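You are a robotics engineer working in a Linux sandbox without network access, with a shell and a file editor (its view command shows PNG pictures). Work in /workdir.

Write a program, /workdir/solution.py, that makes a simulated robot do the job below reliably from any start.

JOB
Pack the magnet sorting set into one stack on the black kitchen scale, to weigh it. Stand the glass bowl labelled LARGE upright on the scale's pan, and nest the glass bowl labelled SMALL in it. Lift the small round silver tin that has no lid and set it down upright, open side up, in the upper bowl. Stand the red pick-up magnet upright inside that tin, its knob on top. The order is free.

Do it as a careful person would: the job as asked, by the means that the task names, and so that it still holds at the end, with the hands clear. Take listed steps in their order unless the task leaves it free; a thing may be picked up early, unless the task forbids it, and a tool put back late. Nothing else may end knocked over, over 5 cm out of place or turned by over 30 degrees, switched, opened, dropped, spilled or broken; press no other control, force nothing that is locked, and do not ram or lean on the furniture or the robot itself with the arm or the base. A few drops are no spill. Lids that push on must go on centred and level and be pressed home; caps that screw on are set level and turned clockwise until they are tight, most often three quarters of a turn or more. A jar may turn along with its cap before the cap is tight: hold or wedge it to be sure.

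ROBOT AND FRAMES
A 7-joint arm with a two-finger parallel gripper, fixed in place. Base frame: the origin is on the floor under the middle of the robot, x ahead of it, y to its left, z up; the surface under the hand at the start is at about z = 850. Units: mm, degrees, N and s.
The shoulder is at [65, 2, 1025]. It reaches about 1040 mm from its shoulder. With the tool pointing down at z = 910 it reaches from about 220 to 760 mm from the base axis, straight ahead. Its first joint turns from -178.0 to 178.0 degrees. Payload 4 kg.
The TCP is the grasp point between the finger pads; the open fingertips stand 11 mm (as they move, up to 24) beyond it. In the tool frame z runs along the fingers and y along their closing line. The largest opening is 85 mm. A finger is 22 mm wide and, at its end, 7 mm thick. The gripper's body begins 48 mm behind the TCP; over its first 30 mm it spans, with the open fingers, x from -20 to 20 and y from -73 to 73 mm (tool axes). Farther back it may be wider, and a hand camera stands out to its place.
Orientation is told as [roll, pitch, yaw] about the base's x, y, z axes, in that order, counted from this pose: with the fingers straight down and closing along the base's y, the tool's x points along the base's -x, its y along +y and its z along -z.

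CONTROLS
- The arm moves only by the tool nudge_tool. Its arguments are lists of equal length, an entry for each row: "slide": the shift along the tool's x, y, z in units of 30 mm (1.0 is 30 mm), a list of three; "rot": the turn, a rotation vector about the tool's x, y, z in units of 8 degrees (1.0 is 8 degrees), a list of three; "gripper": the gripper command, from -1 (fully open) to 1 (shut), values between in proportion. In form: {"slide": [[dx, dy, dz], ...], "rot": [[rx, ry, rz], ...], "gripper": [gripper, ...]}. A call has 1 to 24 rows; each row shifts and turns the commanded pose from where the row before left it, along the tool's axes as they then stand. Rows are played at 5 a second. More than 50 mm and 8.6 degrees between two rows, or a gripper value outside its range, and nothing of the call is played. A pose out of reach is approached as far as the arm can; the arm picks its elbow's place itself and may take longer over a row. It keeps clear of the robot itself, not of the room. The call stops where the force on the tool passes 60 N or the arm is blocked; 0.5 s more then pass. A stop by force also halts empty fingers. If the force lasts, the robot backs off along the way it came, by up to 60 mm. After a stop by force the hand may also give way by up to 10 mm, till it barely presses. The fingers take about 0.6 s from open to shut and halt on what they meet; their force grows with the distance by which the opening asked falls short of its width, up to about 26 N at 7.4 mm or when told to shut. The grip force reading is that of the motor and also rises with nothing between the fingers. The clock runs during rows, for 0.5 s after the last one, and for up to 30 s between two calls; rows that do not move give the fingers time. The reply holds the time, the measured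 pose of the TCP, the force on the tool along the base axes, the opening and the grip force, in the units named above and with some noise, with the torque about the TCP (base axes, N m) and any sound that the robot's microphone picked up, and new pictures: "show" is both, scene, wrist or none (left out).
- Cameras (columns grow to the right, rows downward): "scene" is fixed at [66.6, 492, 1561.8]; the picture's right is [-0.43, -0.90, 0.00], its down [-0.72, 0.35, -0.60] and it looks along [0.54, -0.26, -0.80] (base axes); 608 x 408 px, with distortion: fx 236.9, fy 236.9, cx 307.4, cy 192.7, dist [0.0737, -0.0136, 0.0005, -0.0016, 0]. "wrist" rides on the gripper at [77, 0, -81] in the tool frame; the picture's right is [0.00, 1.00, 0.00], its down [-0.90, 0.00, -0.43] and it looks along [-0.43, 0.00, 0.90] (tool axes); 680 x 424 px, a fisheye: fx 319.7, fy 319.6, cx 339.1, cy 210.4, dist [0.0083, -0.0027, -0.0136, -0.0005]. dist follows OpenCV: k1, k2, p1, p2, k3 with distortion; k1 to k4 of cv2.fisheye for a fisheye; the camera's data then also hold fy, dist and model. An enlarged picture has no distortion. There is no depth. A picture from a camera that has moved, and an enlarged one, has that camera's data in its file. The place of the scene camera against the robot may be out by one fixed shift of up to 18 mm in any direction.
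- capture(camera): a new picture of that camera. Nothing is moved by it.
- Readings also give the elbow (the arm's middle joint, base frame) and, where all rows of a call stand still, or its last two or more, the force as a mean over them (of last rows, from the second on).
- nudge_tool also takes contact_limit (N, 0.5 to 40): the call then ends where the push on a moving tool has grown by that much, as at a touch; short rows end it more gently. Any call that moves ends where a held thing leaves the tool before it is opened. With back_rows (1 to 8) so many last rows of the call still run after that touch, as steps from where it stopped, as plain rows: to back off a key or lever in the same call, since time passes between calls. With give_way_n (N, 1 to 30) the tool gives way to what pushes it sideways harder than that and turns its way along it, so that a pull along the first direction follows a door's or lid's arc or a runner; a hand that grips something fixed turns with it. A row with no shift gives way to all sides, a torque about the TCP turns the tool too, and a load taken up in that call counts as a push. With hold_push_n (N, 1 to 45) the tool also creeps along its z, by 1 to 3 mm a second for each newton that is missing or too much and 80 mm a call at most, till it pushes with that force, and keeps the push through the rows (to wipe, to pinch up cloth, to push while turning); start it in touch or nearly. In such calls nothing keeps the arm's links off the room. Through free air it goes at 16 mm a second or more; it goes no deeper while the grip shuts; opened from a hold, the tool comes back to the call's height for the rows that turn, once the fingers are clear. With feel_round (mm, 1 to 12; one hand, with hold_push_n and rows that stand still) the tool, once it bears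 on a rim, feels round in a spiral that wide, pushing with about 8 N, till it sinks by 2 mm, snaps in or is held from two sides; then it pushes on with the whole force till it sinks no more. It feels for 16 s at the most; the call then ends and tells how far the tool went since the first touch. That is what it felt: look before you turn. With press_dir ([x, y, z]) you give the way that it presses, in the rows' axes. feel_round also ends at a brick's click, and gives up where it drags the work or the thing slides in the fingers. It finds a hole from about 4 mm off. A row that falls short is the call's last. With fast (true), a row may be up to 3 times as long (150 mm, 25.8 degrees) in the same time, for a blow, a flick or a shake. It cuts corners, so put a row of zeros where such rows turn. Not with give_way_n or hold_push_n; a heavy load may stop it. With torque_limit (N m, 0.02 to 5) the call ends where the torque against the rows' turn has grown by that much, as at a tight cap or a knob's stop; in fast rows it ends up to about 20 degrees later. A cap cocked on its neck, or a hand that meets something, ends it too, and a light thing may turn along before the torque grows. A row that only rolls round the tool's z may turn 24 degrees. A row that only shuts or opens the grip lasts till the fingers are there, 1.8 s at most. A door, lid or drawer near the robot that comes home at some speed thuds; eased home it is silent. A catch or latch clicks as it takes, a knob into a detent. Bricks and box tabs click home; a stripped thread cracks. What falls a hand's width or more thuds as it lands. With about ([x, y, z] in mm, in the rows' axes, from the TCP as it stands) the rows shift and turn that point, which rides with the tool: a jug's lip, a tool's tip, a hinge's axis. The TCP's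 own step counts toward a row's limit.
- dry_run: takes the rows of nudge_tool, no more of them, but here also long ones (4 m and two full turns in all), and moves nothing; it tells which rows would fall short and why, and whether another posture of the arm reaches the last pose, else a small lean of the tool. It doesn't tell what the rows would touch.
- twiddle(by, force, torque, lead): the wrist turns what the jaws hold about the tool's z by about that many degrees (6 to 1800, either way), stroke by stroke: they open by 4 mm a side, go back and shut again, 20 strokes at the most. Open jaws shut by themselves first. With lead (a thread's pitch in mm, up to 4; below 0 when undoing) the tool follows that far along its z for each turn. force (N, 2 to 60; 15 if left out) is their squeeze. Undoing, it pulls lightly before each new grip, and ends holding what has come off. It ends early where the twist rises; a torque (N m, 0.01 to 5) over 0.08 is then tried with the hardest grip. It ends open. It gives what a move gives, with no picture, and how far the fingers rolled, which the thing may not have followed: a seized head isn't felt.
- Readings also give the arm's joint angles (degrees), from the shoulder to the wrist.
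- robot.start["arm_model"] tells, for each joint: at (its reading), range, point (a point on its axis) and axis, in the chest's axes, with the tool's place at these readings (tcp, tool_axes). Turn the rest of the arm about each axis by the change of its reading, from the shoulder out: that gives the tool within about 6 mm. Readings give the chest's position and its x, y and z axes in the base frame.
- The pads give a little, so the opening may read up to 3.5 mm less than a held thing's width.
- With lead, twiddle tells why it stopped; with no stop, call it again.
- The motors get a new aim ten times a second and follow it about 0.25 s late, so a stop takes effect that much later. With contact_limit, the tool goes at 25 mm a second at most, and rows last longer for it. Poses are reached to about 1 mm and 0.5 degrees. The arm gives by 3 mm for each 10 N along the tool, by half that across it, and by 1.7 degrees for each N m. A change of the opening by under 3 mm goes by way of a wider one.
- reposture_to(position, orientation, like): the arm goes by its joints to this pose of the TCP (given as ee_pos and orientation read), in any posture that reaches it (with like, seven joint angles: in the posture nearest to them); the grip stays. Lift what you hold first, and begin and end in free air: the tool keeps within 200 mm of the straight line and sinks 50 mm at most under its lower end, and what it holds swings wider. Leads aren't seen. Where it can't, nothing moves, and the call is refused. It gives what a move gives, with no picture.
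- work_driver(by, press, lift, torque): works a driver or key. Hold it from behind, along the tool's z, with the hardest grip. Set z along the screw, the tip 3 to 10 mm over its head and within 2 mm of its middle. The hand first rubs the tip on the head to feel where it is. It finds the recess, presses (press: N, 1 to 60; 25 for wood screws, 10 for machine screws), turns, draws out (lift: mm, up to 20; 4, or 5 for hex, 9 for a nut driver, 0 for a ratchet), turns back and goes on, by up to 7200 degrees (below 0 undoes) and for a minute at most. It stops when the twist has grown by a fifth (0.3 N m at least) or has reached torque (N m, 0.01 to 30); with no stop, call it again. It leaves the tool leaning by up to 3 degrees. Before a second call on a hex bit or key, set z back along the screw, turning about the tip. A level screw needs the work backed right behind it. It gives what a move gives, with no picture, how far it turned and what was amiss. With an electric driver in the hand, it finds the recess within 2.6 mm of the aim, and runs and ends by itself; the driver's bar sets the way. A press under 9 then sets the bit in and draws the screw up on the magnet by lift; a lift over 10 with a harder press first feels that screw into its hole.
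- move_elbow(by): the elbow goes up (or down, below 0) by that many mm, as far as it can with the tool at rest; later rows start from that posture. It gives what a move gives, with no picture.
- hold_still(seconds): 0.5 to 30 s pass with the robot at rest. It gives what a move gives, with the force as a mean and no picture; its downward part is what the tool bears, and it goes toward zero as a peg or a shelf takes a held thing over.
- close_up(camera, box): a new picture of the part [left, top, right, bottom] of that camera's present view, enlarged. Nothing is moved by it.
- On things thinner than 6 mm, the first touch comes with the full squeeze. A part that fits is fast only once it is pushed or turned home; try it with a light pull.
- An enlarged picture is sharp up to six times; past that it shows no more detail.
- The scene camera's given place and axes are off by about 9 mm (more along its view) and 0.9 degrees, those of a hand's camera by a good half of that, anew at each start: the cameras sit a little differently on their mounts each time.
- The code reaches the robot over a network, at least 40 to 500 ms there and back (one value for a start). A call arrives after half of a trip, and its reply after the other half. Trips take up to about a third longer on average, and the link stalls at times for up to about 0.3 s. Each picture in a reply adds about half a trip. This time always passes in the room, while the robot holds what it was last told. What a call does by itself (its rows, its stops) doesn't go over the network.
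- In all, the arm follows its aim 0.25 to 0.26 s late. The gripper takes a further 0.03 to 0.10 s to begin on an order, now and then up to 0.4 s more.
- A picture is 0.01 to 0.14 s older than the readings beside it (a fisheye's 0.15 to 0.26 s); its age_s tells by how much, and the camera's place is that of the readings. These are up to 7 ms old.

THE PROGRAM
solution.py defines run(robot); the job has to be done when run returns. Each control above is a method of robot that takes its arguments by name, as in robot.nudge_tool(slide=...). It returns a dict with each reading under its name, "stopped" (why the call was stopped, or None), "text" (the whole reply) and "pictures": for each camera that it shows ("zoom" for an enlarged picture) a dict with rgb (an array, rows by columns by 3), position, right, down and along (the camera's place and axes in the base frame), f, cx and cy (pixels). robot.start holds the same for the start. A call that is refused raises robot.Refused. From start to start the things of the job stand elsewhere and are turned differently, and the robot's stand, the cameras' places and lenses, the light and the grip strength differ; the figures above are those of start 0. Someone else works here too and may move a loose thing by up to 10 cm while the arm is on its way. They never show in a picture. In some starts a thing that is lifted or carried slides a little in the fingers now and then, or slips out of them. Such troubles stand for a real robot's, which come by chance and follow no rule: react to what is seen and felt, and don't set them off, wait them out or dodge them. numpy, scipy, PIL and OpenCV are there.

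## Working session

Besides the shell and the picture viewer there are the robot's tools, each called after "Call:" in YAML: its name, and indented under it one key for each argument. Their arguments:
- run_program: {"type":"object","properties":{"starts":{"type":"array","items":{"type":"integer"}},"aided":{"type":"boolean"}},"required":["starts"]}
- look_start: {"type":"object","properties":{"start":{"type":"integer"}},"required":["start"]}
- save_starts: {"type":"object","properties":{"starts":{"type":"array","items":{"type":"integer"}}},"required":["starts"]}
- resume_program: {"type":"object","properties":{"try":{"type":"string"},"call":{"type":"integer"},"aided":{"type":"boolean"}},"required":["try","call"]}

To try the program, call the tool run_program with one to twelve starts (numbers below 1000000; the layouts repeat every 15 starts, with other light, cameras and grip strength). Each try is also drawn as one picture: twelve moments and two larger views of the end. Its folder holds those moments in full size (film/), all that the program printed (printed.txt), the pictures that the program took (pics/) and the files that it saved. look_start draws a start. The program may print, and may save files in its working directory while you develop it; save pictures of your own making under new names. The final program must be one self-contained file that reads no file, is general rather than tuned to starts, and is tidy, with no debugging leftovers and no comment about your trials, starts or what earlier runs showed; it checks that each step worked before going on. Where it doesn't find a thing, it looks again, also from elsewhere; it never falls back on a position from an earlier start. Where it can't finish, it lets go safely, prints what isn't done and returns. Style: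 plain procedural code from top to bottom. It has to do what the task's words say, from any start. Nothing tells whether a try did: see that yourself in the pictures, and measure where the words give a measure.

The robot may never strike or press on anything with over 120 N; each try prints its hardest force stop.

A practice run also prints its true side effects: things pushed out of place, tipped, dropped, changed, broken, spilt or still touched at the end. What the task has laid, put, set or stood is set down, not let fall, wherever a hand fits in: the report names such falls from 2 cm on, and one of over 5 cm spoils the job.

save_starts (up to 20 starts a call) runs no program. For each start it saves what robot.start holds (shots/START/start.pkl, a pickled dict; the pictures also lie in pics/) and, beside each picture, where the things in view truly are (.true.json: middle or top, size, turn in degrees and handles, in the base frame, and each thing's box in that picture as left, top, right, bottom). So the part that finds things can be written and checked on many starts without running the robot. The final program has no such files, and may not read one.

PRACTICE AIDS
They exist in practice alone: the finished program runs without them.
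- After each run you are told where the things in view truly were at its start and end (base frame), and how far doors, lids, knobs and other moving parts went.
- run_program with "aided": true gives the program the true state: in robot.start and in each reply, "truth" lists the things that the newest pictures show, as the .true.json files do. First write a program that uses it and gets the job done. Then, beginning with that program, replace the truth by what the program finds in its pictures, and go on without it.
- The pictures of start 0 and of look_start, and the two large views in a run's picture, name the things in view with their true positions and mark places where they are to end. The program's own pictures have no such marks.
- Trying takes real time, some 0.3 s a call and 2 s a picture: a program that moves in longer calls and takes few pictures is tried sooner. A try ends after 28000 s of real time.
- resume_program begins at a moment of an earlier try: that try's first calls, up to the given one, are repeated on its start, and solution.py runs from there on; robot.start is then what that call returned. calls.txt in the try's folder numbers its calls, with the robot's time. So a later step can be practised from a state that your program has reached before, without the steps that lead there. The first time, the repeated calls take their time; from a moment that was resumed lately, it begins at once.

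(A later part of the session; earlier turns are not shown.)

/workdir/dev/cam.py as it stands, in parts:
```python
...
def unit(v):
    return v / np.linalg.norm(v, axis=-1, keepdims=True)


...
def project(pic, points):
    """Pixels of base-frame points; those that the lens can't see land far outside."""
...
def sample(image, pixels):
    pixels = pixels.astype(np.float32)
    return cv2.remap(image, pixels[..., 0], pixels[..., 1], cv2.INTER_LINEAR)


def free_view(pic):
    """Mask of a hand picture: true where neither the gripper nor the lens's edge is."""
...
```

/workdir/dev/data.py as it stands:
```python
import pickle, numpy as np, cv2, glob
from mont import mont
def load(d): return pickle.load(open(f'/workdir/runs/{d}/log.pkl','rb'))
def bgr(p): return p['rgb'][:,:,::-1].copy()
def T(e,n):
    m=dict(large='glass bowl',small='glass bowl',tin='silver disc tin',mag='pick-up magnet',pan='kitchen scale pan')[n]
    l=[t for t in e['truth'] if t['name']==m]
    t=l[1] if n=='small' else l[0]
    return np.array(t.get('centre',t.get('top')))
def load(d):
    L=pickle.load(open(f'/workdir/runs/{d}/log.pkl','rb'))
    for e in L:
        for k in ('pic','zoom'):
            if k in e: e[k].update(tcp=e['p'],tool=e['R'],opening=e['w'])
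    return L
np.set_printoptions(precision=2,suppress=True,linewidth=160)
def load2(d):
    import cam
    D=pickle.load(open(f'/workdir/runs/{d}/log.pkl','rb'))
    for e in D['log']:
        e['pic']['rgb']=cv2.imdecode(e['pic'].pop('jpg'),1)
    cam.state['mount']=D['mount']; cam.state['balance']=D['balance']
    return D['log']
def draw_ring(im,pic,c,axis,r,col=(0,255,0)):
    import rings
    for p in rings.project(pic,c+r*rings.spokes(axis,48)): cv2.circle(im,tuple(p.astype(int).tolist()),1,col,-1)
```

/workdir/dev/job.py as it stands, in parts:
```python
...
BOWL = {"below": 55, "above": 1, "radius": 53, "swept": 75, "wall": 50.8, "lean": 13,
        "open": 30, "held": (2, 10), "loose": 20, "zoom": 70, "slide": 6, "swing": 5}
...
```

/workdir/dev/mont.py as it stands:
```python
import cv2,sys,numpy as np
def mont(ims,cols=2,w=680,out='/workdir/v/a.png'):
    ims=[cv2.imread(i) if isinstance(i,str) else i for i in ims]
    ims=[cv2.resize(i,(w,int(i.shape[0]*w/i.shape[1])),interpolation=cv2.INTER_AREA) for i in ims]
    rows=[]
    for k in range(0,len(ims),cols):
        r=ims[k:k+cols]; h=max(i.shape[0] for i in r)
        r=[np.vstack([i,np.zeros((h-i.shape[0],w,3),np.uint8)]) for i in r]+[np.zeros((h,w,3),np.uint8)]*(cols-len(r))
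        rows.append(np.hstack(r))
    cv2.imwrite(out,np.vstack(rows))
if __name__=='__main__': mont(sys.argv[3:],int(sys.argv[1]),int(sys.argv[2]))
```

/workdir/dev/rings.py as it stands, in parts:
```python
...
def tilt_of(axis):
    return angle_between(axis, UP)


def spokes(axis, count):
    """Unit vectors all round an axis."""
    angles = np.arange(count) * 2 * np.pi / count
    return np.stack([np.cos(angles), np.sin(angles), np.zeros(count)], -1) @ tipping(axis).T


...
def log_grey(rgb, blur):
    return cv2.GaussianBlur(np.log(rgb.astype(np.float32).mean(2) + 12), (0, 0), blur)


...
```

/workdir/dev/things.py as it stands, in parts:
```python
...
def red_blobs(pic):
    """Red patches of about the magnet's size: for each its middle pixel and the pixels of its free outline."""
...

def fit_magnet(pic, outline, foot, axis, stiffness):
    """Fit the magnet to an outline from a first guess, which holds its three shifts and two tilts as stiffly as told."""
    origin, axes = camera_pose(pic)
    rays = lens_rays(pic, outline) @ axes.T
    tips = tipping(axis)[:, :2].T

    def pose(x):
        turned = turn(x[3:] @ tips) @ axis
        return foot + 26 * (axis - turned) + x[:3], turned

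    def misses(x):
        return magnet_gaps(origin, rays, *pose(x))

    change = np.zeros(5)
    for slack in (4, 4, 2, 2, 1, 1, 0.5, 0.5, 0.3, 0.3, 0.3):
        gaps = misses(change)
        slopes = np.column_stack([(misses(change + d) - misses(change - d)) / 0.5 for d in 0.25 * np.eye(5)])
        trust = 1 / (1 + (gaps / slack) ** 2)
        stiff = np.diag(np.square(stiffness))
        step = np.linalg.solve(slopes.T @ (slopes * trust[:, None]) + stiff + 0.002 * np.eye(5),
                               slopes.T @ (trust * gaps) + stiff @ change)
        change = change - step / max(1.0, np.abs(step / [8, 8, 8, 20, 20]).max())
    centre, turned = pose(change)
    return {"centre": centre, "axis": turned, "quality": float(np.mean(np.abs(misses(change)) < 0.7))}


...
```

```bash
cd /workdir/runs; awk '$1>196 && $1<300' 013_start23/out.txt | grep -v "scale_score\|read_label" | cut -c1-150; echo == 19 start;  awk '$1<130' 013_start19/out.txt | grep -v "scale_score\|read_label\|track_held" | cut -c1-150 | head -50
```

```text
 198.8   refit -> #72 SMALL [ 403.2 -317.2  976.3] tilt 1 q 1.00 TRUE [403.0, -317.0, 977.0] tilt 1
 198.8   track_held -> (True, '[ 404.3 -318.2  976.5] tilt 0 q 0.00')
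 202.3   refit -> #74 SMALL [ 358.6 -178.8  975.7] tilt 0 q 0.93 TRUE [359.0, -179.0, 976.0] tilt 1
 202.3   track_held -> (True, '[ 360.4 -180.4  975.4] tilt 0 q 0.00')
 202.3   carry -> (True, array([ 314.7, -152.9, 1012.9]), 4.0)
 203.7   refit -> #76 LARGE [ 362.3 -182.9  896.5] tilt 6 q 0.87 TRUE [362.0, -180.0, 896.0] tilt 0
 209.1   refit -> #78 SMALL [ 360.1 -179.3  933.2] tilt 1 q 0.96 TRUE [360.0, -179.0, 933.0] tilt 1
 209.1   track_held -> (True, '[ 361.8 -180.5  932.6] tilt 0 q 0.00')
 213.1   lower -> -0.4 seat [ 361.6 -180.1  882.2]
 216.4  check_stack 
 231.6   refit -> #88 SMALL [ 360.1 -179.   909.9] tilt 1 q 0.77 TRUE [360.0, -179.0, 910.0] tilt 0
 231.6   CHECK ['LARGE', 'SMALL'] TRUTH ['LARGE', 'SMALL']
 231.6  check_stack -> ['LARGE', 'SMALL']
 231.6  find tin
 235.9   rough_fits -> #90 tin ['[ 540.3 -434.4  870.8] tilt 1 q 0.93']
 235.9   refit -> #91 tin [ 540.4 -434.3  871.5] tilt 1 q 0.94 TRUE [541.0, -435.0, 871.0] tilt 0
 235.9  find -> (True, '[ 540.3 -434.4  871.5] tilt 0 q 0.94', 'TRUE [541.0, -435.0, 871.0] tilt 0')
 235.9  pick tin
 235.9   choose_grasp -> (0.0, 0)
 242.0   refit -> #93 tin [ 540.5 -434.2  871.2] tilt 1 q 0.86 TRUE [541.0, -435.0, 871.0] tilt 0
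 247.5   refit -> #95 tin [ 540.3 -434.2  870.8] tilt 1 q 0.89 TRUE [541.0, -435.0, 871.0] tilt 0
 249.5  pick -> (True, 39.6)
 249.5  put_on_stack tin
 251.6   refit -> #97 tin [ 542.5 -428.8  895.9] tilt 21 q 0.56 TRUE [541.0, -435.0, 899.0] tilt 0
 251.6   track_held -> (True, '[ 544.8 -430.8  895.9] tilt 21 q 0.00')
 254.2   refit -> #99 tin None TRUE [541.0, -434.0, 911.0] tilt 0
 254.2   track_held -> (True, '[ 545.2 -430.   907.6] tilt 21 q 0.00')
 258.4   refit -> #101 tin [ 426.3 -272.2  901.8] tilt 6 q 0.60 TRUE [422.0, -276.0, 912.0] tilt 21
 258.4   track_held -> (True, '[ 425.2 -271.4  901.8] tilt 5 q 0.00')
 262.1   refit -> #103 tin [ 416.9 -278.9  971.5] tilt 18 q 0.70 TRUE [421.0, -275.0, 985.0] tilt 21
 262.1   track_held -> (True, '[ 417.8 -279.6  971.5] tilt 18 q 0.00')
 264.2   refit -> #105 tin [ 418.9 -275.6  984.8] tilt 29 q 0.67 TRUE [421.0, -275.0, 991.0] tilt 21
 264.2   track_held -> (True, '[ 420.  -276.4  984.7] tilt 29 q 0.00')
 267.7   refit -> #107 tin [ 358.8 -179.   993.1] tilt 10 q 0.88 TRUE [359.0, -180.0, 993.0] tilt 8
 267.7   track_held -> (True, '[ 359.9 -179.7  993.1] tilt 10 q 0.00')
 267.7   carry -> (True, array([ 358.3, -182.4, 1012. ]), 39.6)
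 269.0   refit -> #109 SMALL [ 359.4 -177.5  907.9] tilt 3 q 0.70 TRUE [360.0, -179.0, 910.0] tilt 0
 275.1   refit -> #111 tin [ 361.5 -173.5  922.8] tilt 12 q 0.97 TRUE [359.0, -180.0, 919.0] tilt 2
 275.1   track_held -> (True, '[ 362.4 -174.   922.8] tilt 12 q 0.00')
 280.4   stopped: stopped in row 9: the force on the tool changed by as much a [355.0, -184.9, 918.9] [0.2, 0.7, 0.8] w 39.6
 280.4   lower -> 7.5 seat [ 359.7 -178.7  887.4]
 284.1  check_stack 
 286.1   refit -> #113 tin [ 356.6 -182.4  896.7] tilt 0 q 1.00 TRUE [357.0, -183.0, 897.0] tilt 0
 286.1   refit -> #113 magnet None TRUE [253.0, -404.0, 872.0] tilt 0
 286.1  check_stack -> ['LARGE', 'SMALL', 'tin']
 286.1  find magnet
 289.8   rough_fits -> #115 magnet ['[ 250.9 -403.6  868.6] tilt 2 q 1.00']
 289.8   refit -> #116 magnet [ 252.1 -403.3  872.6] tilt 1 q 1.00 TRUE [253.0, -404.0, 872.0] tilt 0
 289.8  find -> (True, '[ 252.5 -403.1  872.6] tilt 0 q 1.00', 'TRUE [253.0, -404.0, 872.0] tilt 0')
 289.8  pick magnet
 289.8   choose_grasp -> (0.0, 0)
 294.9   refit -> #118 magnet [ 252.8 -402.8  873.1] tilt 1 q 1.00 TRUE [253.0, -404.0, 872.0] tilt 0
 298.7   refit -> #120 magnet [ 252.  -403.   871.7] tilt 2 q 0.95 TRUE [253.0, -404.0, 872.0] tilt 0
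== 19 start
  14.5  reposture -> True
  36.4  find scale
  36.4   sightings -> ('scale', [array([351., 363., 868.])])
  47.2  find -> (True, '[366. 366. 868.] tilt 0 q 0.00', 'TRUE [368.0, 365.0, 868.0] tilt None')
  47.2  find magnet
  47.2   sightings -> ('magnet', [array([263.8, 226.6, 848.7])])
  57.3   rough_fits -> #8 magnet ['[266.5 225.9 871. ] tilt 1 q 0.96']
  57.3   refit -> #9 magnet [265.8 226.6 873.5] tilt 1 q 1.00 TRUE [266.0, 227.0, 872.0] tilt 0
  57.3  find -> (True, '[265.6 226.9 873.5] tilt 0 q 1.00', 'TRUE [266.0, 227.0, 872.0] tilt 0')
  57.3  find tin
  57.3   sightings -> ('tin', [array([562., 136., 875.]), array([260., 328., 875.]), array([680., 508., 875.])])
  62.2   rough_fits -> #11 tin ['[561.3 133.3 871.3] tilt 1 q 1.00']
  62.2   refit -> #12 tin [561.4 133.4 872.1] tilt 0 q 1.00 TRUE [562.0, 134.0, 871.0] tilt 0
  62.2  find -> (True, '[561.4 133.4 872.1] tilt 0 q 1.00', 'TRUE [562.0, 134.0, 871.0] tilt 0')
  62.2  find SMALL
  62.2   sightings -> ('SMALL', [array([732. , 191.8, 917. ]), array([498.8, -84.7, 917. ]), array([ 675. , -292.6,  917. ]), array([ 753.8, -255.6,  
  67.0   rough_fits -> #13 SMALL ['[730.6 189.5 889.7] tilt 1 q 1.00']
  67.0   refit -> #14 SMALL [731.  189.2 890. ] tilt 1 q 1.00 TRUE [499.0, -84.0, 890.0] tilt 0
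  72.0   rough_fits -> #15 SMALL ['[498.4 -84.4 890. ] tilt 0 q 0.91']
  72.0   refit -> #16 SMALL [498.6 -84.9 890.1] tilt 0 q 0.93 TRUE [499.0, -84.0, 890.0] tilt 0
  72.0  find -> (True, '[498.8 -84.7 890.1] tilt 0 q 0.93', 'TRUE [499.0, -84.0, 890.0] tilt 0')
  72.0  find LARGE
  76.2   rough_fits -> #17 LARGE ['[730.5 189.6 890.1] tilt 0 q 1.00']
  76.2   refit -> #18 LARGE [731.  189.2 890. ] tilt 1 q 1.00 TRUE [731.0, 190.0, 890.0] tilt 0
  76.2  find -> (True, '[731.  189.8 890. ] tilt 0 q 1.00', 'TRUE [731.0, 190.0, 890.0] tilt 0')
  76.2  pick LARGE
  76.2   choose_grasp -> (0.0, 13)
  81.5   refit -> #20 LARGE [731.2 188.8 890.4] tilt 2 q 0.99 TRUE [731.0, 190.0, 890.0] tilt 0
  86.4   refit -> #22 LARGE [731.4 188.7 890.7] tilt 2 q 0.94 TRUE [731.0, 190.0, 890.0] tilt 0
  89.0  pick -> (True, 5.5)
  89.0  put_on_stack LARGE
  91.2   refit -> #24 LARGE None TRUE [729.0, 189.0, 917.0] tilt 1
  96.0   refit -> #26 LARGE [485.3 295.  924.4] tilt 6 q 0.82 TRUE [495.0, 300.0, 914.0] tilt 2
  99.6   refit -> #28 LARGE [362.6 363.9 918.7] tilt 3 q 0.99 TRUE [367.0, 367.0, 914.0] tilt 2
  99.6   carry -> (True, array([336. , 327.5, 943.5]), 4.4)
 105.6   refit -> #31 LARGE [363.1 358.4 917.4] tilt 2 q 0.99 TRUE [368.0, 362.0, 913.0] tilt 1
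 109.9   stopped: stopped in row 10: the force on the tool changed by as much  [334.1, 324.6, 925.2] [-0.4, 0.3, -1.7] w 4.4
 109.9   lower -> 5.2 seat [366. 363. 868.]
 113.3  check_stack 
 129.2   refit -> #41 SMALL None TRUE [499.0, -84.0, 890.0] tilt 0
 129.2   refit -> #41 LARGE [366.9 363.9 896.6] tilt 1 q 0.93 TRUE [366.0, 363.0, 896.0] tilt 0
 129.2   CHECK ['LARGE'] TRUTH ['LARGE']
 129.2  check_stack -> ['LARGE']
 129.2  find SMALL
```

```bash
cd /workdir/dev; cat > t22.py <<'E'
from data import *
ims=[]
for run,ns in (('013_start28',(47,49,52,53)),('013_start19',(24,26,113,115)),('013_start23',(97,99,111,122))):
    L=load2(run)
    for n in ns:
        im=bgr(L[n]['pic']); cv2.putText(im,f'{run[-2:]} #{n}',(5,30),0,1,(0,255,0),2); im=cv2.copyMakeBorder(im,0,680-im.shape[0],0,680-im.shape[1],0); ims.append(im)
mont(ims,4,400)
E
python3 t22.py
```

```text
(no output)
```

View /workdir/v/a.png

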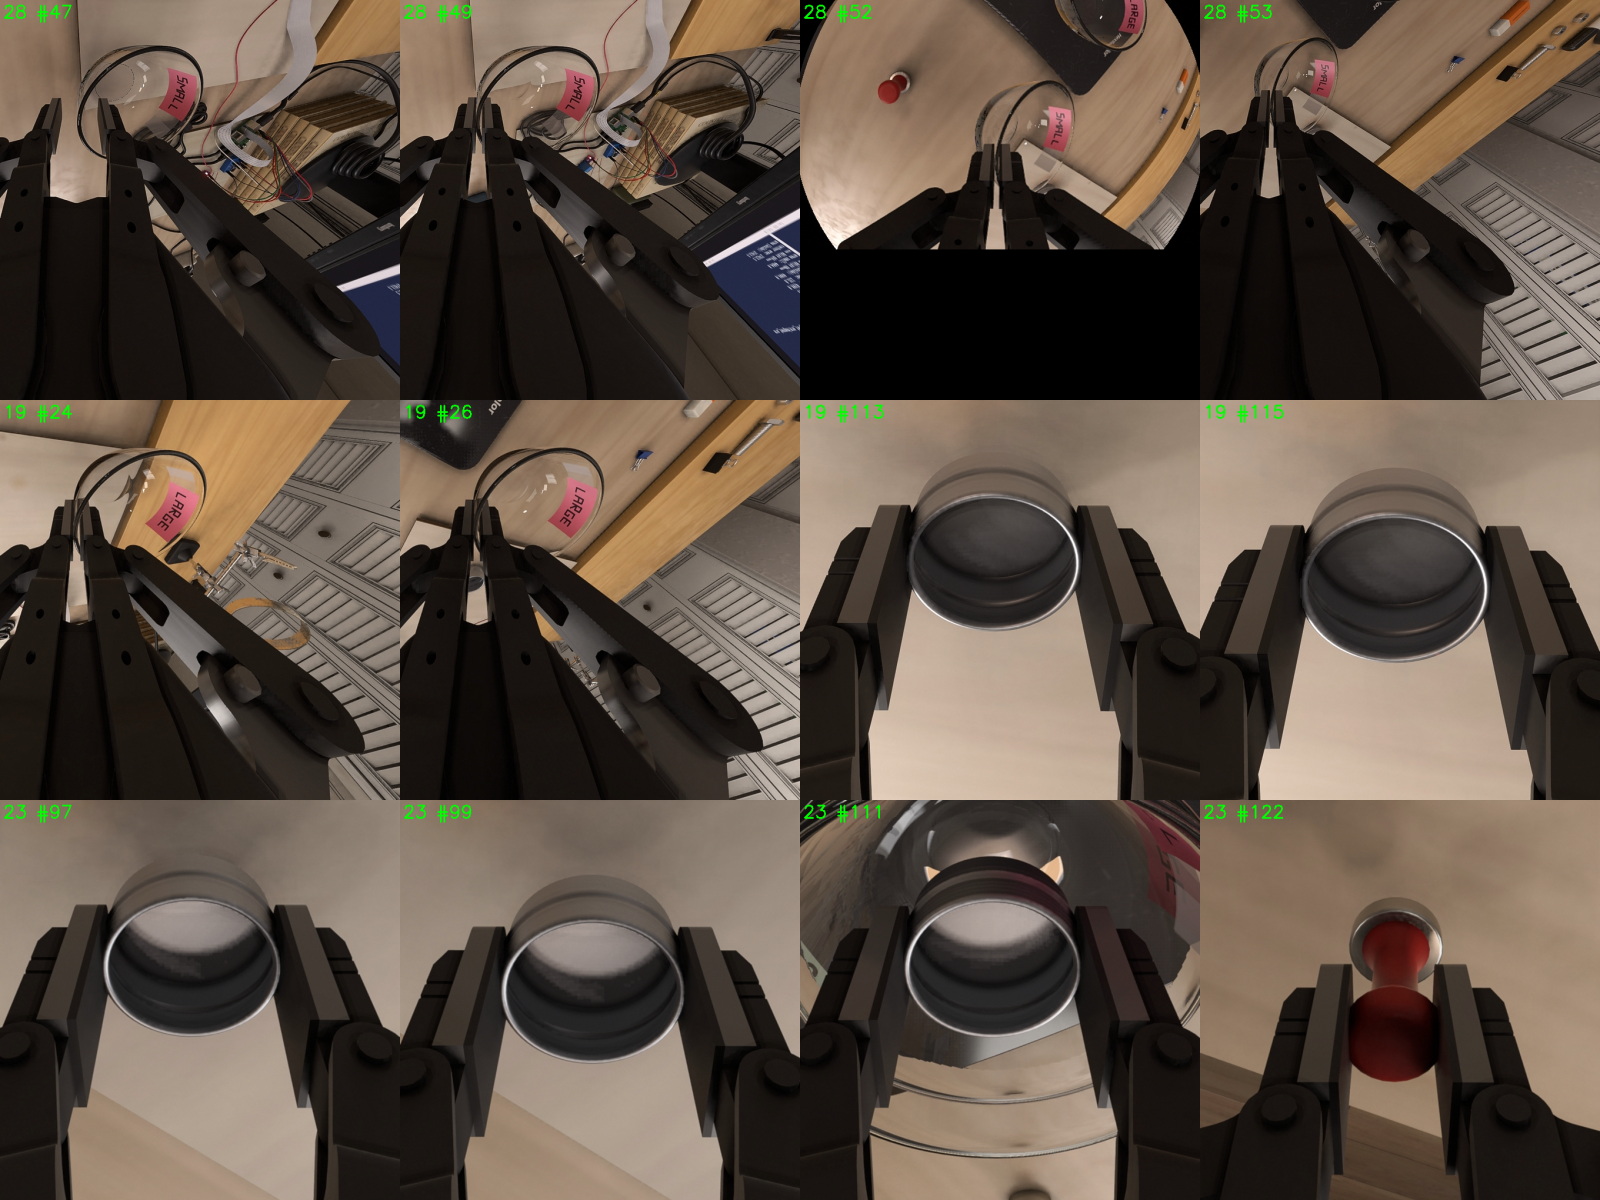

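```bash
cd /workdir/dev; cat > t23.py <<'E'
from data import *
from job import *
import sys,time
def sagged(pic, start, overlap):
    """candidates in tool frame"""
    slide, droop, swing = (a.ravel() for a in np.meshgrid(np.arange(-2, overlap, 2.0), np.arange(-4, 45, 2.0), np.arange(-16, 17, 2.0)))
    ok = (droop < 7) | (slide > overlap - 13)
    slide, droop, swing = slide[ok], droop[ok], swing[ok]
    turns = Rotation.from_rotvec(np.stack([droop, swing, 0 * slide], -1), degrees=True).as_matrix()
    pinch = start["centre"] - BOWL["wall"] * unit(np.cross([1,0,0], start["axis"]))*np.sign(np.cross([1,0,0], start["axis"])[1])
    ring = np.vstack([start["centre"], start["centre"] + BOWL_RING["radius"] * spokes(start["axis"], 60)])
    points = pinch + (ring - pinch) @ turns.transpose(0, 2, 1) + slide[:, None, None] * UP
    grey = log_grey(pic["rgb"], 1.0)
    lines = np.minimum(cv2.morphologyEx(grey, cv2.MORPH_BLACKHAT, cv2.getStructuringElement(cv2.MORPH_ELLIPSE, (15, 15))) / 0.4, 1)
    free = free_view(pic)
    pixels = project(pic, pic["tcp"] + points[:, 1:] @ pic["tool"].T)
    seen = sample(free, pixels)
    score = (sample(cv2.GaussianBlur(lines,(0,0),1.5), pixels) * seen).sum(1) / np.maximum(seen.sum(1), 25)
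    score = score - 0.002*(np.abs(slide)+np.abs(swing)+0.5*np.abs(droop))
    k = score.argmax()
    return score[k], (slide[k], droop[k], swing[k]), points[k, 0], turns[k] @ start["axis"], score[np.abs(droop-droop[k])>10].max()
for run in sys.argv[1:]:
    L=load2(run); start=None; print(run)
    for n,e in enumerate(L):
        if e['held'] is None: start=None; continue
        if start is None: start=e['held']
        p=e['pic']
        if e['kind']!='wide' or p['opening']>10 or p['opening']<2: continue
        t0=time.time()
        sc,par,c,a,alt=sagged(p,start,24)
        c=p['tcp']+p['tool']@c; a=p['tool']@a; m=c-27*a
        tr=min([t for t in e['truth'] if t['name']=='glass bowl'],key=lambda t:np.linalg.norm(np.array(t['centre'])-m))
        m0=p['tcp']+p['tool']@(start['centre']-27*start['axis'])
        print(n,'w',p['opening'],'score %.2f alt %.2f'%(sc,alt),np.array(par),'err',(m-tr['centre'])@p['tool'],'err0',(m0-tr['centre'])@p['tool'],'tilt %.0f true %s'%(tilt_of(a),tr['tilt']))
E
python3 t23.py 013_start28 013_start19 013_start23 012_start12 | cut -c1-150
```

```text
013_start28
23 w 5.1 score 0.67 alt 0.33 [-2.  2. -2.] err [-1.8  -0.62 -1.02] err0 [-0.46  0.72 -0.49] tilt 3 true 1
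25 w 5.1 score 0.68 alt 0.18 [-2.  2. -2.] err [-1.96 -0.19 -1.13] err0 [-0.62  1.15 -0.6 ] tilt 3 true 1
27 w 5.1 score 0.73 alt 0.23 [ 2.  0. -2.] err [-1.46  1.28  1.25] err0 [-0.14  1.28 -0.72] tilt 2 true 1
29 w 5.1 score 0.73 alt 0.23 [ 2.  0. -2.] err [-1.55  1.36  1.17] err0 [-0.23  1.36 -0.81] tilt 2 true 1
30 w 5.1 score 0.71 alt 0.24 [-2.  2. -2.] err [-1.92 -0.48 -1.43] err0 [-0.57  0.86 -0.9 ] tilt 3 true 1
48 w 5.1 score 0.76 alt 0.24 [ 0.  0. -2.] err [-2.12  1.58  0.17] err0 [-0.8   1.58  0.19] tilt 2 true 1
50 w 5.1 score 0.78 alt 0.26 [ 0.  0. -2.] err [-2.11  1.43 -0.07] err0 [-0.79  1.43 -0.05] tilt 2 true 1
52 w 3.9 score 0.33 alt 0.30 [ 12.  14. -16.] err [ -1.62  12.31 -12.93] err0 [ 10.14  22.61 -32.73] tilt 21 true 28
54 w 3.7 score 0.33 alt 0.31 [ 12.  10. -16.] err [ -0.4   11.61 -13.68] err0 [ 11.    18.73 -31.1 ] tilt 18 true 23
56 w 3.7 score 0.36 alt 0.33 [ 12.  24. -10.] err [ 3.1  -1.06 -4.55] err0 [ 11.02  17.96 -30.31] tilt 26 true 22
58 w 3.7 score 0.36 alt 0.33 [ 14.  24. -10.] err [ 3.1  -1.06 -2.55] err0 [ 11.02  17.96 -30.31] tilt 26 true 22
60 w 3.7 score 0.33 alt 0.28 [ 16.   0. -16.] err [  0.17  18.2  -16.16] err0 [ 10.57  18.2  -30.7 ] tilt 16 true 23
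62 w 3.7 score 0.44 alt 0.40 [ 16.  -4. -16.] err [  0.95  20.01 -19.25] err0 [ 10.92  17.52 -30.71] tilt 16 true 23
82 w 4.5 score 0.69 alt 0.11 [-2.  2. -2.] err [-0.61  0.08 -0.07] err0 [0.73 1.43 0.46] tilt 3 true 1
84 w 4.5 score 0.70 alt 0.21 [-2.  2. -2.] err [-1.32  0.4  -0.77] err0 [ 0.02  1.75 -0.24] tilt 3 true 1
86 w 4.5 score 0.71 alt 0.21 [-2.  2. -2.] err [-1.32  0.49 -0.94] err0 [ 0.02  1.84 -0.41] tilt 3 true 1
87 w 4.5 score 0.70 alt 0.24 [-2.  2. -2.] err [-0.88  0.57 -1.13] err0 [ 0.46  1.91 -0.6 ] tilt 3 true 1
105 w 4.8 score 0.50 alt 0.29 [-2.  0. -8.] err [-4.18  1.38 -2.34] err0 [1.07 1.38 0.03] tilt 8 true 1
107 w 4.8 score 0.52 alt 0.33 [ -2.  -4. -14.] err [-7.88  4.03 -5.53] err0 [0.87 1.53 0.68] tilt 14 true 1
109 w 4.8 score 0.42 alt 0.19 [-2.  0. -8.] err [-4.89  0.99 -2.27] err0 [0.37 0.99 0.1 ] tilt 8 true 1
111 w 4.8 score 0.45 alt 0.22 [ -2.  -2. -12.] err [-6.54  2.4  -4.64] err0 [ 1.14  1.12 -0.29] tilt 12 true 1
113 w 4.8 score 0.53 alt 0.23 [ -2.  -4. -12.] err [-6.73  3.66 -6.58] err0 [ 0.79  1.15 -0.65] tilt 13 true 1
115 w 4.8 score 0.53 alt 0.23 [ -2.  -4. -12.] err [-6.73  3.58 -6.5 ] err0 [ 0.79  1.07 -0.58] tilt 13 true 1
117 w 4.8 score 0.56 alt 0.41 [-2.  2. -2.] err [-0.92  0.6  -0.19] err0 [0.42 1.94 0.34] tilt 4 true 1
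013_start19
23 w 5.5 score 0.58 alt 0.38 [-2.  2. -2.] err [-0.77 -0.01 -1.15] err0 [ 0.57  1.33 -0.62] tilt 3 true 1
25 w 4.4 score 0.64 alt 0.18 [-2.  2. -6.] err [-3.27  0.29 -2.42] err0 [ 0.76  1.63 -1.71] tilt 7 true 2
27 w 4.4 score 0.71 alt 0.32 [ 4.  0. -2.] err [-0.36  1.29  1.93] err0 [ 0.96  1.29 -2.04] tilt 1 true 2
29 w 4.4 score 0.70 alt 0.32 [ 4.  0. -2.] err [-0.36  1.38  1.76] err0 [ 0.96  1.38 -2.21] tilt 1 true 2
30 w 4.4 score 0.66 alt 0.32 [ 2.  0. -4.] err [-1.61  0.72 -0.04] err0 [ 1.02  0.72 -1.95] tilt 3 true 1
48 w 4.0 score 0.78 alt 0.28 [2. 0. 0.] err [-0.8   1.47  1.24] err0 [-0.8   1.47 -0.76] tilt 0 true 1
50 w 4.0 score 0.71 alt 0.26 [ 2.  0. -2.] err [-1.48  1.56  1.19] err0 [-0.16  1.56 -0.79] tilt 2 true 1
52 w 4.0 score 0.69 alt 0.25 [4. 0. 0.] err [-0.41  1.91  2.58] err0 [-0.41  1.91 -1.42] tilt 0 true 1
54 w 4.0 score 0.70 alt 0.30 [4. 0. 0.] err [-0.9   1.94  2.99] err0 [-0.9   1.94 -1.01] tilt 0 true 1
56 w 4.0 score 0.70 alt 0.29 [4. 0. 0.] err [-0.97  1.86  2.97] err0 [-0.97  1.86 -1.03] tilt 0 true 1
58 w 4.0 score 0.69 alt 0.38 [ 2.  0. -2.] err [-2.34  1.59  0.66] err0 [-1.02  1.59 -1.32] tilt 2 true 1
013_start23
36 w 4.8 score 0.67 alt 0.32 [8. 0. 0.] err [-0.51  1.39  2.24] err0 [-0.51  1.39 -5.76] tilt 0 true 2
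38 w 4.8 score 0.67 alt 0.32 [8. 0. 0.] err [-0.01  1.55  1.86] err0 [-0.01  1.55 -6.14] tilt 0 true 2
40 w 4.8 score 0.66 alt 0.32 [8. 0. 0.] err [0.03 1.55 2.27] err0 [ 0.03  1.55 -5.73] tilt 0 true 2
42 w 4.8 score 0.72 alt 0.29 [8. 0. 0.] err [-0.11  1.19  2.51] err0 [-0.11  1.19 -5.49] tilt 2 true 1
44 w 4.8 score 0.73 alt 0.27 [8. 0. 0.] err [-0.2   1.26  2.83] err0 [-0.2   1.26 -5.17] tilt 2 true 1
46 w 4.8 score 0.73 alt 0.27 [8. 0. 0.] err [-0.12  1.29  2.73] err0 [-0.12  1.29 -5.27] tilt 2 true 1
47 w 4.8 score 0.69 alt 0.27 [8. 0. 0.] err [0.3  1.85 2.37] err0 [ 0.3   1.85 -5.63] tilt 1 true 1
65 w 4.0 score 0.65 alt 0.20 [ 4.  2. -4.] err [-1.92  1.02 -0.87] err0 [ 0.76  2.37 -6.27] tilt 4 true 2
67 w 4.0 score 0.67 alt 0.23 [ 4.  2. -2.] err [-1.27  0.53  0.31] err0 [ 0.07  1.87 -5.16] tilt 3 true 2
69 w 4.0 score 0.68 alt 0.24 [ 4.  2. -2.] err [-1.48  0.49 -0.35] err0 [-0.13  1.84 -5.82] tilt 3 true 1
71 w 4.0 score 0.70 alt 0.23 [ 4.  2. -2.] err [-0.62  0.25 -0.42] err0 [ 0.72  1.59 -5.89] tilt 3 true 1
73 w 4.0 score 0.67 alt 0.31 [ 8.  0. -2.] err [-1.12  1.71  2.22] err0 [ 0.2   1.71 -5.76] tilt 3 true 1
75 w 4.0 score 0.67 alt 0.31 [ 4.  2. -2.] err [-1.06  0.43 -0.79] err0 [ 0.28  1.77 -6.26] tilt 3 true 1
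77 w 4.0 score 0.74 alt 0.39 [ 4.  2. -2.] err [-1.04  0.79 -0.39] err0 [ 0.3   2.13 -5.86] tilt 4 true 1
012_start12
21 w 4.9 score 0.76 alt 0.22 [-2.  2. -2.] err [-0.98  0.54 -2.06] err0 [ 0.36  1.88 -1.53] tilt 3 true 1
23 w 4.9 score 0.74 alt 0.22 [-2.  2. -2.] err [-1.17 -0.05 -2.38] err0 [ 0.17  1.29 -1.85] tilt 3 true 1
33 w 5.5 score 0.72 alt 0.41 [ 12.  12. -10.] err [-0.82 -0.5  -4.52] err0 [  6.48   8.25 -24.11] tilt 15 true 13
45 w 4.2 score 0.73 alt 0.19 [-2.  2. -2.] err [-1.44 -0.42 -0.99] err0 [-0.1   0.92 -0.46] tilt 3 true 1
47 w 4.2 score 0.66 alt 0.21 [-2.  2. -2.] err [-1.76  0.32 -1.79] err0 [-0.41  1.66 -1.26] tilt 3 true 1
57 w 4.9 score 0.71 alt 0.28 [-2.  0. -2.] err [-2.3   1.42 -1.54] err0 [-0.99  1.42  0.48] tilt 2 true 1
60 w 4.9 score 0.61 alt 0.41 [ 0.  0. -2.] err [-2.09  1.36  0.68] err0 [-0.77  1.36  0.71] tilt 2 true 1
```

```bash
cd /workdir/dev; cat > t23.py <<'E'
from data import *
from job import *
import sys,time
DIL=int(sys.argv[1]); DY=float(sys.argv[2]); V=sys.argv[3]=='v'
def sagged(pic, start, overlap):
    slide, droop, swing = (a.ravel() for a in np.meshgrid(np.arange(-2, overlap, 2.0), np.arange(-2, 41, 2.0), np.arange(-30, 31, 2.0)))
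    ok = np.hypot(droop, swing) < 8 + 2.5*slide
    slide, droop, swing = slide[ok], droop[ok], swing[ok]
    turns = Rotation.from_rotvec(np.stack([droop, swing, 0 * slide], -1), degrees=True).as_matrix()
    pinch = start["centre"] - BOWL["wall"] * unit(np.cross([1,0,0], start["axis"]))*np.sign(np.cross([1,0,0], start["axis"])[1])
    ring = np.vstack([start["centre"], start["centre"] + BOWL_RING["radius"] * spokes(start["axis"], 60)])+[0,DY,0]
    points = pinch + (ring - pinch) @ turns.transpose(0, 2, 1) + slide[:, None, None] * UP
    grey = log_grey(pic["rgb"], 1.0)
    lines = np.minimum(cv2.morphologyEx(grey, cv2.MORPH_BLACKHAT, cv2.getStructuringElement(cv2.MORPH_ELLIPSE, (15, 15))) / 0.4, 1)
    lines=cv2.dilate(lines,np.ones((DIL,DIL)))
    free = free_view(pic)
    pixels = project(pic, pic["tcp"] + points[:, 1:] @ pic["tool"].T)
    seen = sample(free, pixels)
    score = (sample(cv2.GaussianBlur(lines,(0,0),1.5), pixels) * seen).sum(1) / np.maximum(seen.sum(1), 25)
    score = score - 0.002*(np.abs(slide)+np.abs(swing)+np.abs(droop))
    k = score.argmax()
    ang=np.hypot(droop,swing)
    return score[k], (slide[k], droop[k], swing[k]), points[k, 0], turns[k] @ start["axis"], score[ang<7].max(), score[ang>12].max()
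R=[]
for run in sorted(glob.glob('/workdir/runs/01[23]_*')):
    run=run.split('/')[-1]
    L=load2(run); start=None
    for n,e in enumerate(L):
        if e['held'] is None: start=None; continue
        if start is None: start=e['held']
        p=e['pic']
        if e['kind']!='wide' or p['opening']>10 or p['opening']<2: continue
        sc,par,c,a,near,far=sagged(p,start,24)
        c=p['tcp']+p['tool']@c; a=p['tool']@a; m=c-27*a
        tr=min([t for t in e['truth'] if t['name']=='glass bowl'],key=lambda t:np.linalg.norm(np.array(t['centre'])-m))
        err=(m-tr['centre'])@p['tool']; R.append((*err,tilt_of(a)-tr['tilt'],sc,near-far))
        if V and (np.linalg.norm(err)>4.5 or tr['tilt']>5 or sc<0.6): print(run,n,'w',p['opening'],'near %.2f far %.2f'%(near,far),np.array(par),'err',err,'tilt %.0f true %s'%(tilt_of(a),tr['tilt']))
R=np.array(R); print(DIL,DY,len(R),'median',np.median(R,0),'p90',np.percentile(np.abs(R),90,0),'bad',(np.linalg.norm(R[:,:3],axis=1)>6).sum())
E
for a in "1 -1 n" "3 -1 n" "5 0 n" "5 -2 n" "7 -1 n"; do python3 t23.py $a & done; wait; python3 t23.py 5 -1 v | cut -c1-150
```

```text
3 -1.0 211 median [-0.34  0.15 -0.99  0.76  0.81  0.25] p90 [1.78 1.19 2.91 1.79 0.88 0.33] bad 7
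5 0.0 211 median [-0.62  0.98 -0.67  0.9   0.88  0.22] p90 [1.82 1.84 2.82 2.08 0.92 0.31] bad 7
5 -2.0 211 median [ 0.17 -0.57 -2.   -0.6   0.87  0.21] p90 [1.7  1.37 3.26 2.01 0.94 0.28] bad 7
1 -1.0 211 median [-0.58  0.19 -0.93  0.95  0.68  0.2 ] p90 [1.98 1.21 3.06 2.21 0.76 0.32] bad 8
7 -1.0 211 median [-0.16  0.23 -0.91 -0.55  0.91  0.18] p90 [1.35 0.99 2.91 1.7  0.96 0.27] bad 9
012_start12 33 w 5.5 near 0.53 far 0.91 [10. 12. -8.] err [ 0.65 -1.49 -6.51] tilt 14 true 13
013_start24 25 w 5.5 near 0.87 far 0.83 [10.  0. -8.] err [-0.91  0.35 -1.93] tilt 8 true 8
013_start24 27 w 5.5 near 0.87 far 0.82 [10.  0. -8.] err [-0.57  0.91 -2.01] tilt 8 true 8
013_start28 52 w 3.9 near 0.35 far 0.47 [ 10.  26. -16.] err [-2.53  1.01 -9.61] tilt 30 true 28
013_start28 54 w 3.7 near 0.35 far 0.60 [  8.  22. -16.] err [ -1.38   0.71 -11.59] tilt 27 true 23
013_start28 56 w 3.7 near 0.43 far 0.60 [ 8. 24. -8.] err [ 4.7  -2.   -8.73] tilt 25 true 22
013_start28 58 w 3.7 near 0.43 far 0.59 [ 8. 24. -8.] err [ 4.7  -2.   -8.73] tilt 25 true 22
013_start28 60 w 3.7 near 0.35 far 0.55 [  8.  20. -18.] err [ -3.13   1.97 -12.51] tilt 27 true 23
013_start28 62 w 3.7 near 0.57 far 0.66 [  8.  22. -16.] err [ -1.46  -0.5  -11.2 ] tilt 27 true 23
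5 -1.0 211 median [-0.25  0.19 -0.98  0.1   0.88  0.23] p90 [1.44 1.   2.82 1.65 0.94 0.3 ] bad 7
```

```bash
cd /workdir/dev; sed -e 's/def fit_magnet(pic, outline, foot, axis, stiffness):/def fit_magnet(pic, outline, foot, axis, stiffness, pivot=26):/; s/return foot + 26 \* (axis - turned)/return foot + pivot * (axis - turned)/' -i things.py; cat > t24.py <<'E'
from data import *
from job import *
for run in sorted(glob.glob('/workdir/runs/01[123]_*')):
    run=run.split('/')[-1]
    L=load2(run); start=None; k=0
    for n,e in enumerate(L):
        if e['held'] is None: start=None; continue
        if start is None: start=e['held']; k=0
        p=e['pic']
        if e['kind']!='zoom' or not 15<p['opening']<25 or 'track_held' not in e['by']: continue
        k+=1
        if k>5: continue
        c0=p['tcp']+p['tool']@start['centre']; a0=p['tool']@start['axis']
        tr=[t for t in e['truth'] if t['name']=='pick-up magnet'][0]
        mid=project(p,c0+28*a0); bl=sorted(red_blobs(p),key=lambda b:np.linalg.norm(b[0]-mid))[0]
        s='%s %d tool %.0f true %s err0 %s'%(run[-7:],n,tilt_of(-p['tool'][:,2]),tr['tilt'],((c0+22.3*a0-tr['centre'])@p['tool']).round(1))
        for st in ([0.1]*5,[4,4,.1,.1,.1]):
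            f=fit_magnet(p,bl[1],c0,a0,st,39)
            a=f['axis']@p['tool']
            s+=' | q %.2f sw %4.1f dr %4.1f err %s foot %s'%(f['quality'],np.degrees(a[0]),np.degrees(a[1]),((f['centre']+22.3*f['axis']-tr['centre'])@p['tool']).round(1),((f['centre']-c0)@p['tool']).round(1))
        print(s)
E
python3 t24.py | sed 's/\[ */[/g; s/  */ /g' | cut -c1-200
```

```text
_start3 63 tool 0 true 1 err0 [-0.3 0.3 -1.8] | q 0.95 sw -0.7 dr 0.7 err [1. 2. -1.5] foot [1.6 1.5 0.3] | q 0.71 sw -1.9 dr -2.6 err [0.2 1.1 -0.7] foot [1.3 1.9 1.1]
_start3 65 tool 0 true 1 err0 [-0.5 0.4 -1.8] | q 0.88 sw -0.4 dr 0.8 err [1. 2.3 -1.7] foot [1.6 1.6 0.1] | q 0.64 sw -2.1 dr -2.9 err [0.2 1.3 -0.9] foot [1.4 2.1 0.9]
_start4 207 tool 0 true 0 err0 [-1. 0.4 -0.2] | q 0.95 sw -2.0 dr 0.1 err [-1. 0.4 -0.1] foot [0.7 -0.1 0.1] | q 0.95 sw -1.6 dr 0.0 err [-0.5 0.4 -0.7] foot [1.1 -0. -0.5]
_start4 209 tool 0 true 0 err0 [-0.7 0.2 -1. ] | q 0.97 sw -1.8 dr 0.1 err [-0.5 0.2 -0.7] foot [0.9 -0.1 0.3] | q 0.97 sw -1.6 dr 0.1 err [-0.2 0.2 -1.1] foot [1.1 -0. -0.1]
start19 171 tool 0 true 0 err0 [-0. -0.3 -0.8] | q 0.89 sw -2.2 dr 0.3 err [-0.5 -1. -0.1] foot [0.4 -0.7 0.6] | q 0.88 sw -1.4 dr 1.2 err [0.4 -0.8 -1.1] foot [0.9 -0.9 -0.3]
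start19 173 tool 0 true 1 err0 [0.4 0.5 -0.7] | q 0.90 sw -2.5 dr -0.2 err [-0.4 -0.4 0.7] foot [0.2 -0.8 1.3] | q 0.84 sw -1.4 dr 1.5 err [0.8 -0. -0.6] foot [1. -1.1 0. ]
start19 175 tool 0 true 1 err0 [0.7 0.5 -0.8] | q 0.87 sw -3.3 dr -0.3 err [0.5 -0.3 -0.3] foot [1.1 -0.7 0.4] | q 0.83 sw -2.6 dr 1.5 err [1.4 -0.1 -1.4] foot [1.8 -1.1 -0.6]
start19 177 tool 0 true 4 err0 [0.4 -1.3 0.4] | q 0.86 sw -2.9 dr -4.1 err [0.7 -0.8 0.1] foot [1.4 2. -0.5] | q 0.84 sw -2.8 dr -2.7 err [1.2 -0.6 -0.4] foot [1.9 1.7 -0.9]
start19 181 tool 0 true 4 err0 [0.9 -1.4 0.4] | q 0.86 sw -2.3 dr -4.1 err [1.1 -1. -0.2] foot [1.1 1.9 -0.7] | q 0.87 sw -3.2 dr -2.1 err [1.9 -0.9 -0.7] foot [2.2 1.3 -1.1]
start21 112 tool 0 true 0 err0 [-0.3 -0. 0.1] | q 0.83 sw -2.7 dr -0.3 err [-0.6 -1.3 0.3] foot [0.7 -1.2 0.2] | q 0.72 sw -1.1 dr 1.9 err [-0. -0.7 0. ] foot [0.7 -1.4 -0.1]
start21 114 tool 0 true 1 err0 [-0.4 0.1 0.3] | q 0.94 sw -4.4 dr -0.3 err [1.2 -1.1 -0.6] foot [3.2 -1.1 -1. ] | q 0.84 sw -4.4 dr 2.1 err [0.9 -0.6 -0.5] foot [3. -1.5 -0.8]
start21 116 tool 0 true 0 err0 [-0.9 -0.2 -0. ] | q 0.94 sw -4.5 dr -0.5 err [0.8 -1.4 -0.9] foot [3.5 -1. -1. ] | q 0.81 sw -4.6 dr 1.9 err [0.5 -0.9 -0.5] foot [3.1 -1.4 -0.6]
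start21 118 tool 4 true 4 err0 [-0.2 -0.3 -0.1] | q 0.92 sw -3.4 dr -0.4 err [0.9 -1.5 -0.8] foot [2.4 -1.1 -0.8] | q 0.80 sw -3.6 dr 1.8 err [0.8 -0.9 -0.8] foot [2.4 -1.3 -0.7]
start21 122 tool 5 true 4 err0 [-0.7 -0.4 -0.3] | q 0.95 sw -2.8 dr -0.3 err [-0.2 -1.7 -0.9] foot [1.6 -1.1 -0.7] | q 0.87 sw -2.6 dr 2.1 err [-0. -1.1 -1.1] foot [1.7 -1.5 -0.9]
start23 122 tool 0 true 2 err0 [0.9 -0.4 -0.9] | q 0.93 sw -2.2 dr -1.7 err [-0.2 -1.3 0.9] foot [-0.3 -0.3 1.9] | q 0.83 sw -0.6 dr 0.9 err [1.1 -0.7 -0.7] foot [0.4 -0.7 0.3]
start23 124 tool 0 true 4 err0 [0.8 -1. -0.1] | q 0.82 sw -3.4 dr -4.7 err [-0.9 -1. 2.4] foot [-0.4 1.9 2.3] | q 0.75 sw -1.4 dr -2.2 err [1.2 -0.5 0. ] foot [1. 1.4 0.1]
start23 126 tool 0 true 4 err0 [0.8 -1.4 -0.1] | q 0.79 sw -3.0 dr -4.7 err [-0.8 -1.6 2.5] foot [-0.4 1.6 2.5] | q 0.69 sw -0.3 dr -1.6 err [0.9 -1.1 0.5] foot [0.2 1. 0.6]
start23 128 tool 0 true 4 err0 [0.1 -1.4 -0.8] | q 0.90 sw -2.6 dr -4.6 err [-1.2 -1.5 1.4] foot [-0.3 1.6 2.2] | q 0.80 sw -2.0 dr -2.0 err [0.7 -0.9 -0.7] foot [1.4 1.3 0.2]
start23 132 tool 0 true 4 err0 [1. -1.6 0.2] | q 0.90 sw -2.2 dr -4.5 err [-0.3 -1.6 2. ] foot [-0.4 1.7 1.7] | q 0.77 sw -0.6 dr -1.5 err [1.1 -1.3 -0.1] foot [0.4 0.9 -0.2]
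start24 105 tool 0 true 1 err0 [-1.3 0.5 -0.3] | q 0.63 sw -2.7 dr 1.1 err [2.3 1.6 -3.9] foot [4.6 0.6 -3.7] | q 0.57 sw -5.3 dr -1.7 err [0.3 1.1 -1.1] foot [3.6 1.2 -0.9]
start24 107 tool 0 true 2 err0 [-1.5 0.3 0.3] | q 0.85 sw -2.7 dr 2.4 err [2.2 1.1 -3.2] foot [4.7 -0.1 -3.5] | q 0.78 sw -5.5 dr -0.6 err [0.1 0.5 -0.1] foot [3.8 0.5 -0.5]
start24 109 tool 0 true 2 err0 [-1.2 0.3 -0.1] | q 0.82 sw -4.5 dr 2.2 err [1.1 1.1 -2.1] foot [4.1 -0.1 -2.1] | q 0.72 sw -5.4 dr -0.6 err [0.4 0.6 -1. ] foot [3.7 0.5 -1. ]
start24 111 tool 5 true 5 err0 [-1.9 0.6 -0.1] | q 0.84 sw -4.9 dr 2.8 err [0.3 1.1 -1.3] foot [4. -0.6 -1.2] | q 0.75 sw -5.5 dr -0.2 err [-0.3 0.7 -0.5] foot [3.8 0.2 -0.5]
start24 115 tool 5 true 5 err0 [-0.6 1.2 -0.3] | q 0.76 sw -2.1 dr 2.3 err [-0.1 1.5 -0.9] foot [1.3 -0.5 -0.6] | q 0.75 sw -1.9 dr 0.6 err [-0.1 1.1 -0.9] foot [1.3 -0.3 -0.6]
start27 101 tool 0 true 0 err0 [-0.5 0.3 -1.1] | q 0.74 sw -3.8 dr -0.4 err [1. 0.4 -2.8] foot [3. 0.2 -1.8] | q 0.74 sw -3.4 dr -0.3 err [0.4 0.4 -2.3] foot [2.3 0.2 -1.2]
start27 103 tool 5 true 5 err0 [-1.2 -0.1 -1. ] | q 0.88 sw -3.0 dr 0.3 err [-2. -0.6 0.4] foot [0.3 -0.7 1.3] | q 0.89 sw -2.1 dr 1.1 err [-0.6 -0.5 -1.3] foot [1.4 -0.8 -0.3]
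start27 105 tool 5 true 5 err0 [-1.3 -0.2 -1.5] | q 0.86 sw -2.9 dr 0.3 err [-1.4 -0.6 -0.5] foot [1.1 -0.5 1. ] | q 0.86 sw -2.6 dr 0.7 err [-0.6 -0.5 -1.4] foot [1.8 -0.6 0.1]
start27 107 tool 3 true 3 err0 [-1.1 -0.1 -1.2] | q 0.76 sw -2.9 dr 0.4 err [-1.2 -0.7 -0.5] foot [1.1 -0.8 0.6] | q 0.75 sw -2.7 dr 1.2 err [-0.3 -0.6 -1.4] foot [1.8 -0.9 -0.3]
start27 111 tool 3 true 3 err0 [-1.6 -0.1 -1.2] | q 0.90 sw -2.7 dr 0.5 err [-1.3 -0.5 -0.9] foot [1.4 -0.6 0.3] | q 0.90 sw -2.5 dr 0.9 err [-0.9 -0.4 -1.4] foot [1.7 -0.7 -0.1]
start28 160 tool 0 true 0 err0 [1.2 -0.6 0.1] | q 0.72 sw -2.7 dr -0.0 err [1.2 -1.7 -1.5] foot [1. -1.1 -1.6] | q 0.75 sw -1.7 dr 1.6 err [1.7 -1.1 -2.1] foot [1.2 -1.2 -2.3]
start28 162 tool 4 true 4 err0 [1.4 -0.3 -0.3] | q 0.77 sw -2.9 dr -0.1 err [-0.9 -1. 1. ] foot [-1.1 -0.7 1.2] | q 0.76 sw -1.6 dr 1.3 err [1.6 -0.7 -2.4] foot [0.9 -0.9 -2.1]
start28 164 tool 4 true 4 err0 [0.9 -0.1 -0.2] | q 0.76 sw -3.5 dr -0.1 err [-0.2 -0.9 -0.1] foot [0.2 -0.8 0. ] | q 0.78 sw -2.0 dr 1.4 err [1.3 -0.6 -2.1] foot [1.2 -1. -2. ]
start28 166 tool 4 true 3 err0 [1. -0.4 0.2] | q 0.78 sw -3.7 dr -0.0 err [-0. -1.4 -0.2] foot [0.4 -1. -0.4] | q 0.75 sw -2.1 dr 1.6 err [1.5 -0.9 -2.1] foot [1.3 -1.1 -2.3]
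start28 170 tool 4 true 3 err0 [0.9 -0.5 0.1] | q 0.83 sw -3.4 dr -0.0 err [-0.6 -1.2 0.4] foot [-0.1 -0.7 0.3] | q 0.85 sw -2.2 dr 1.3 err [1.4 -0.9 -1.9] foot [1.4 -0.9 -2. ]
```

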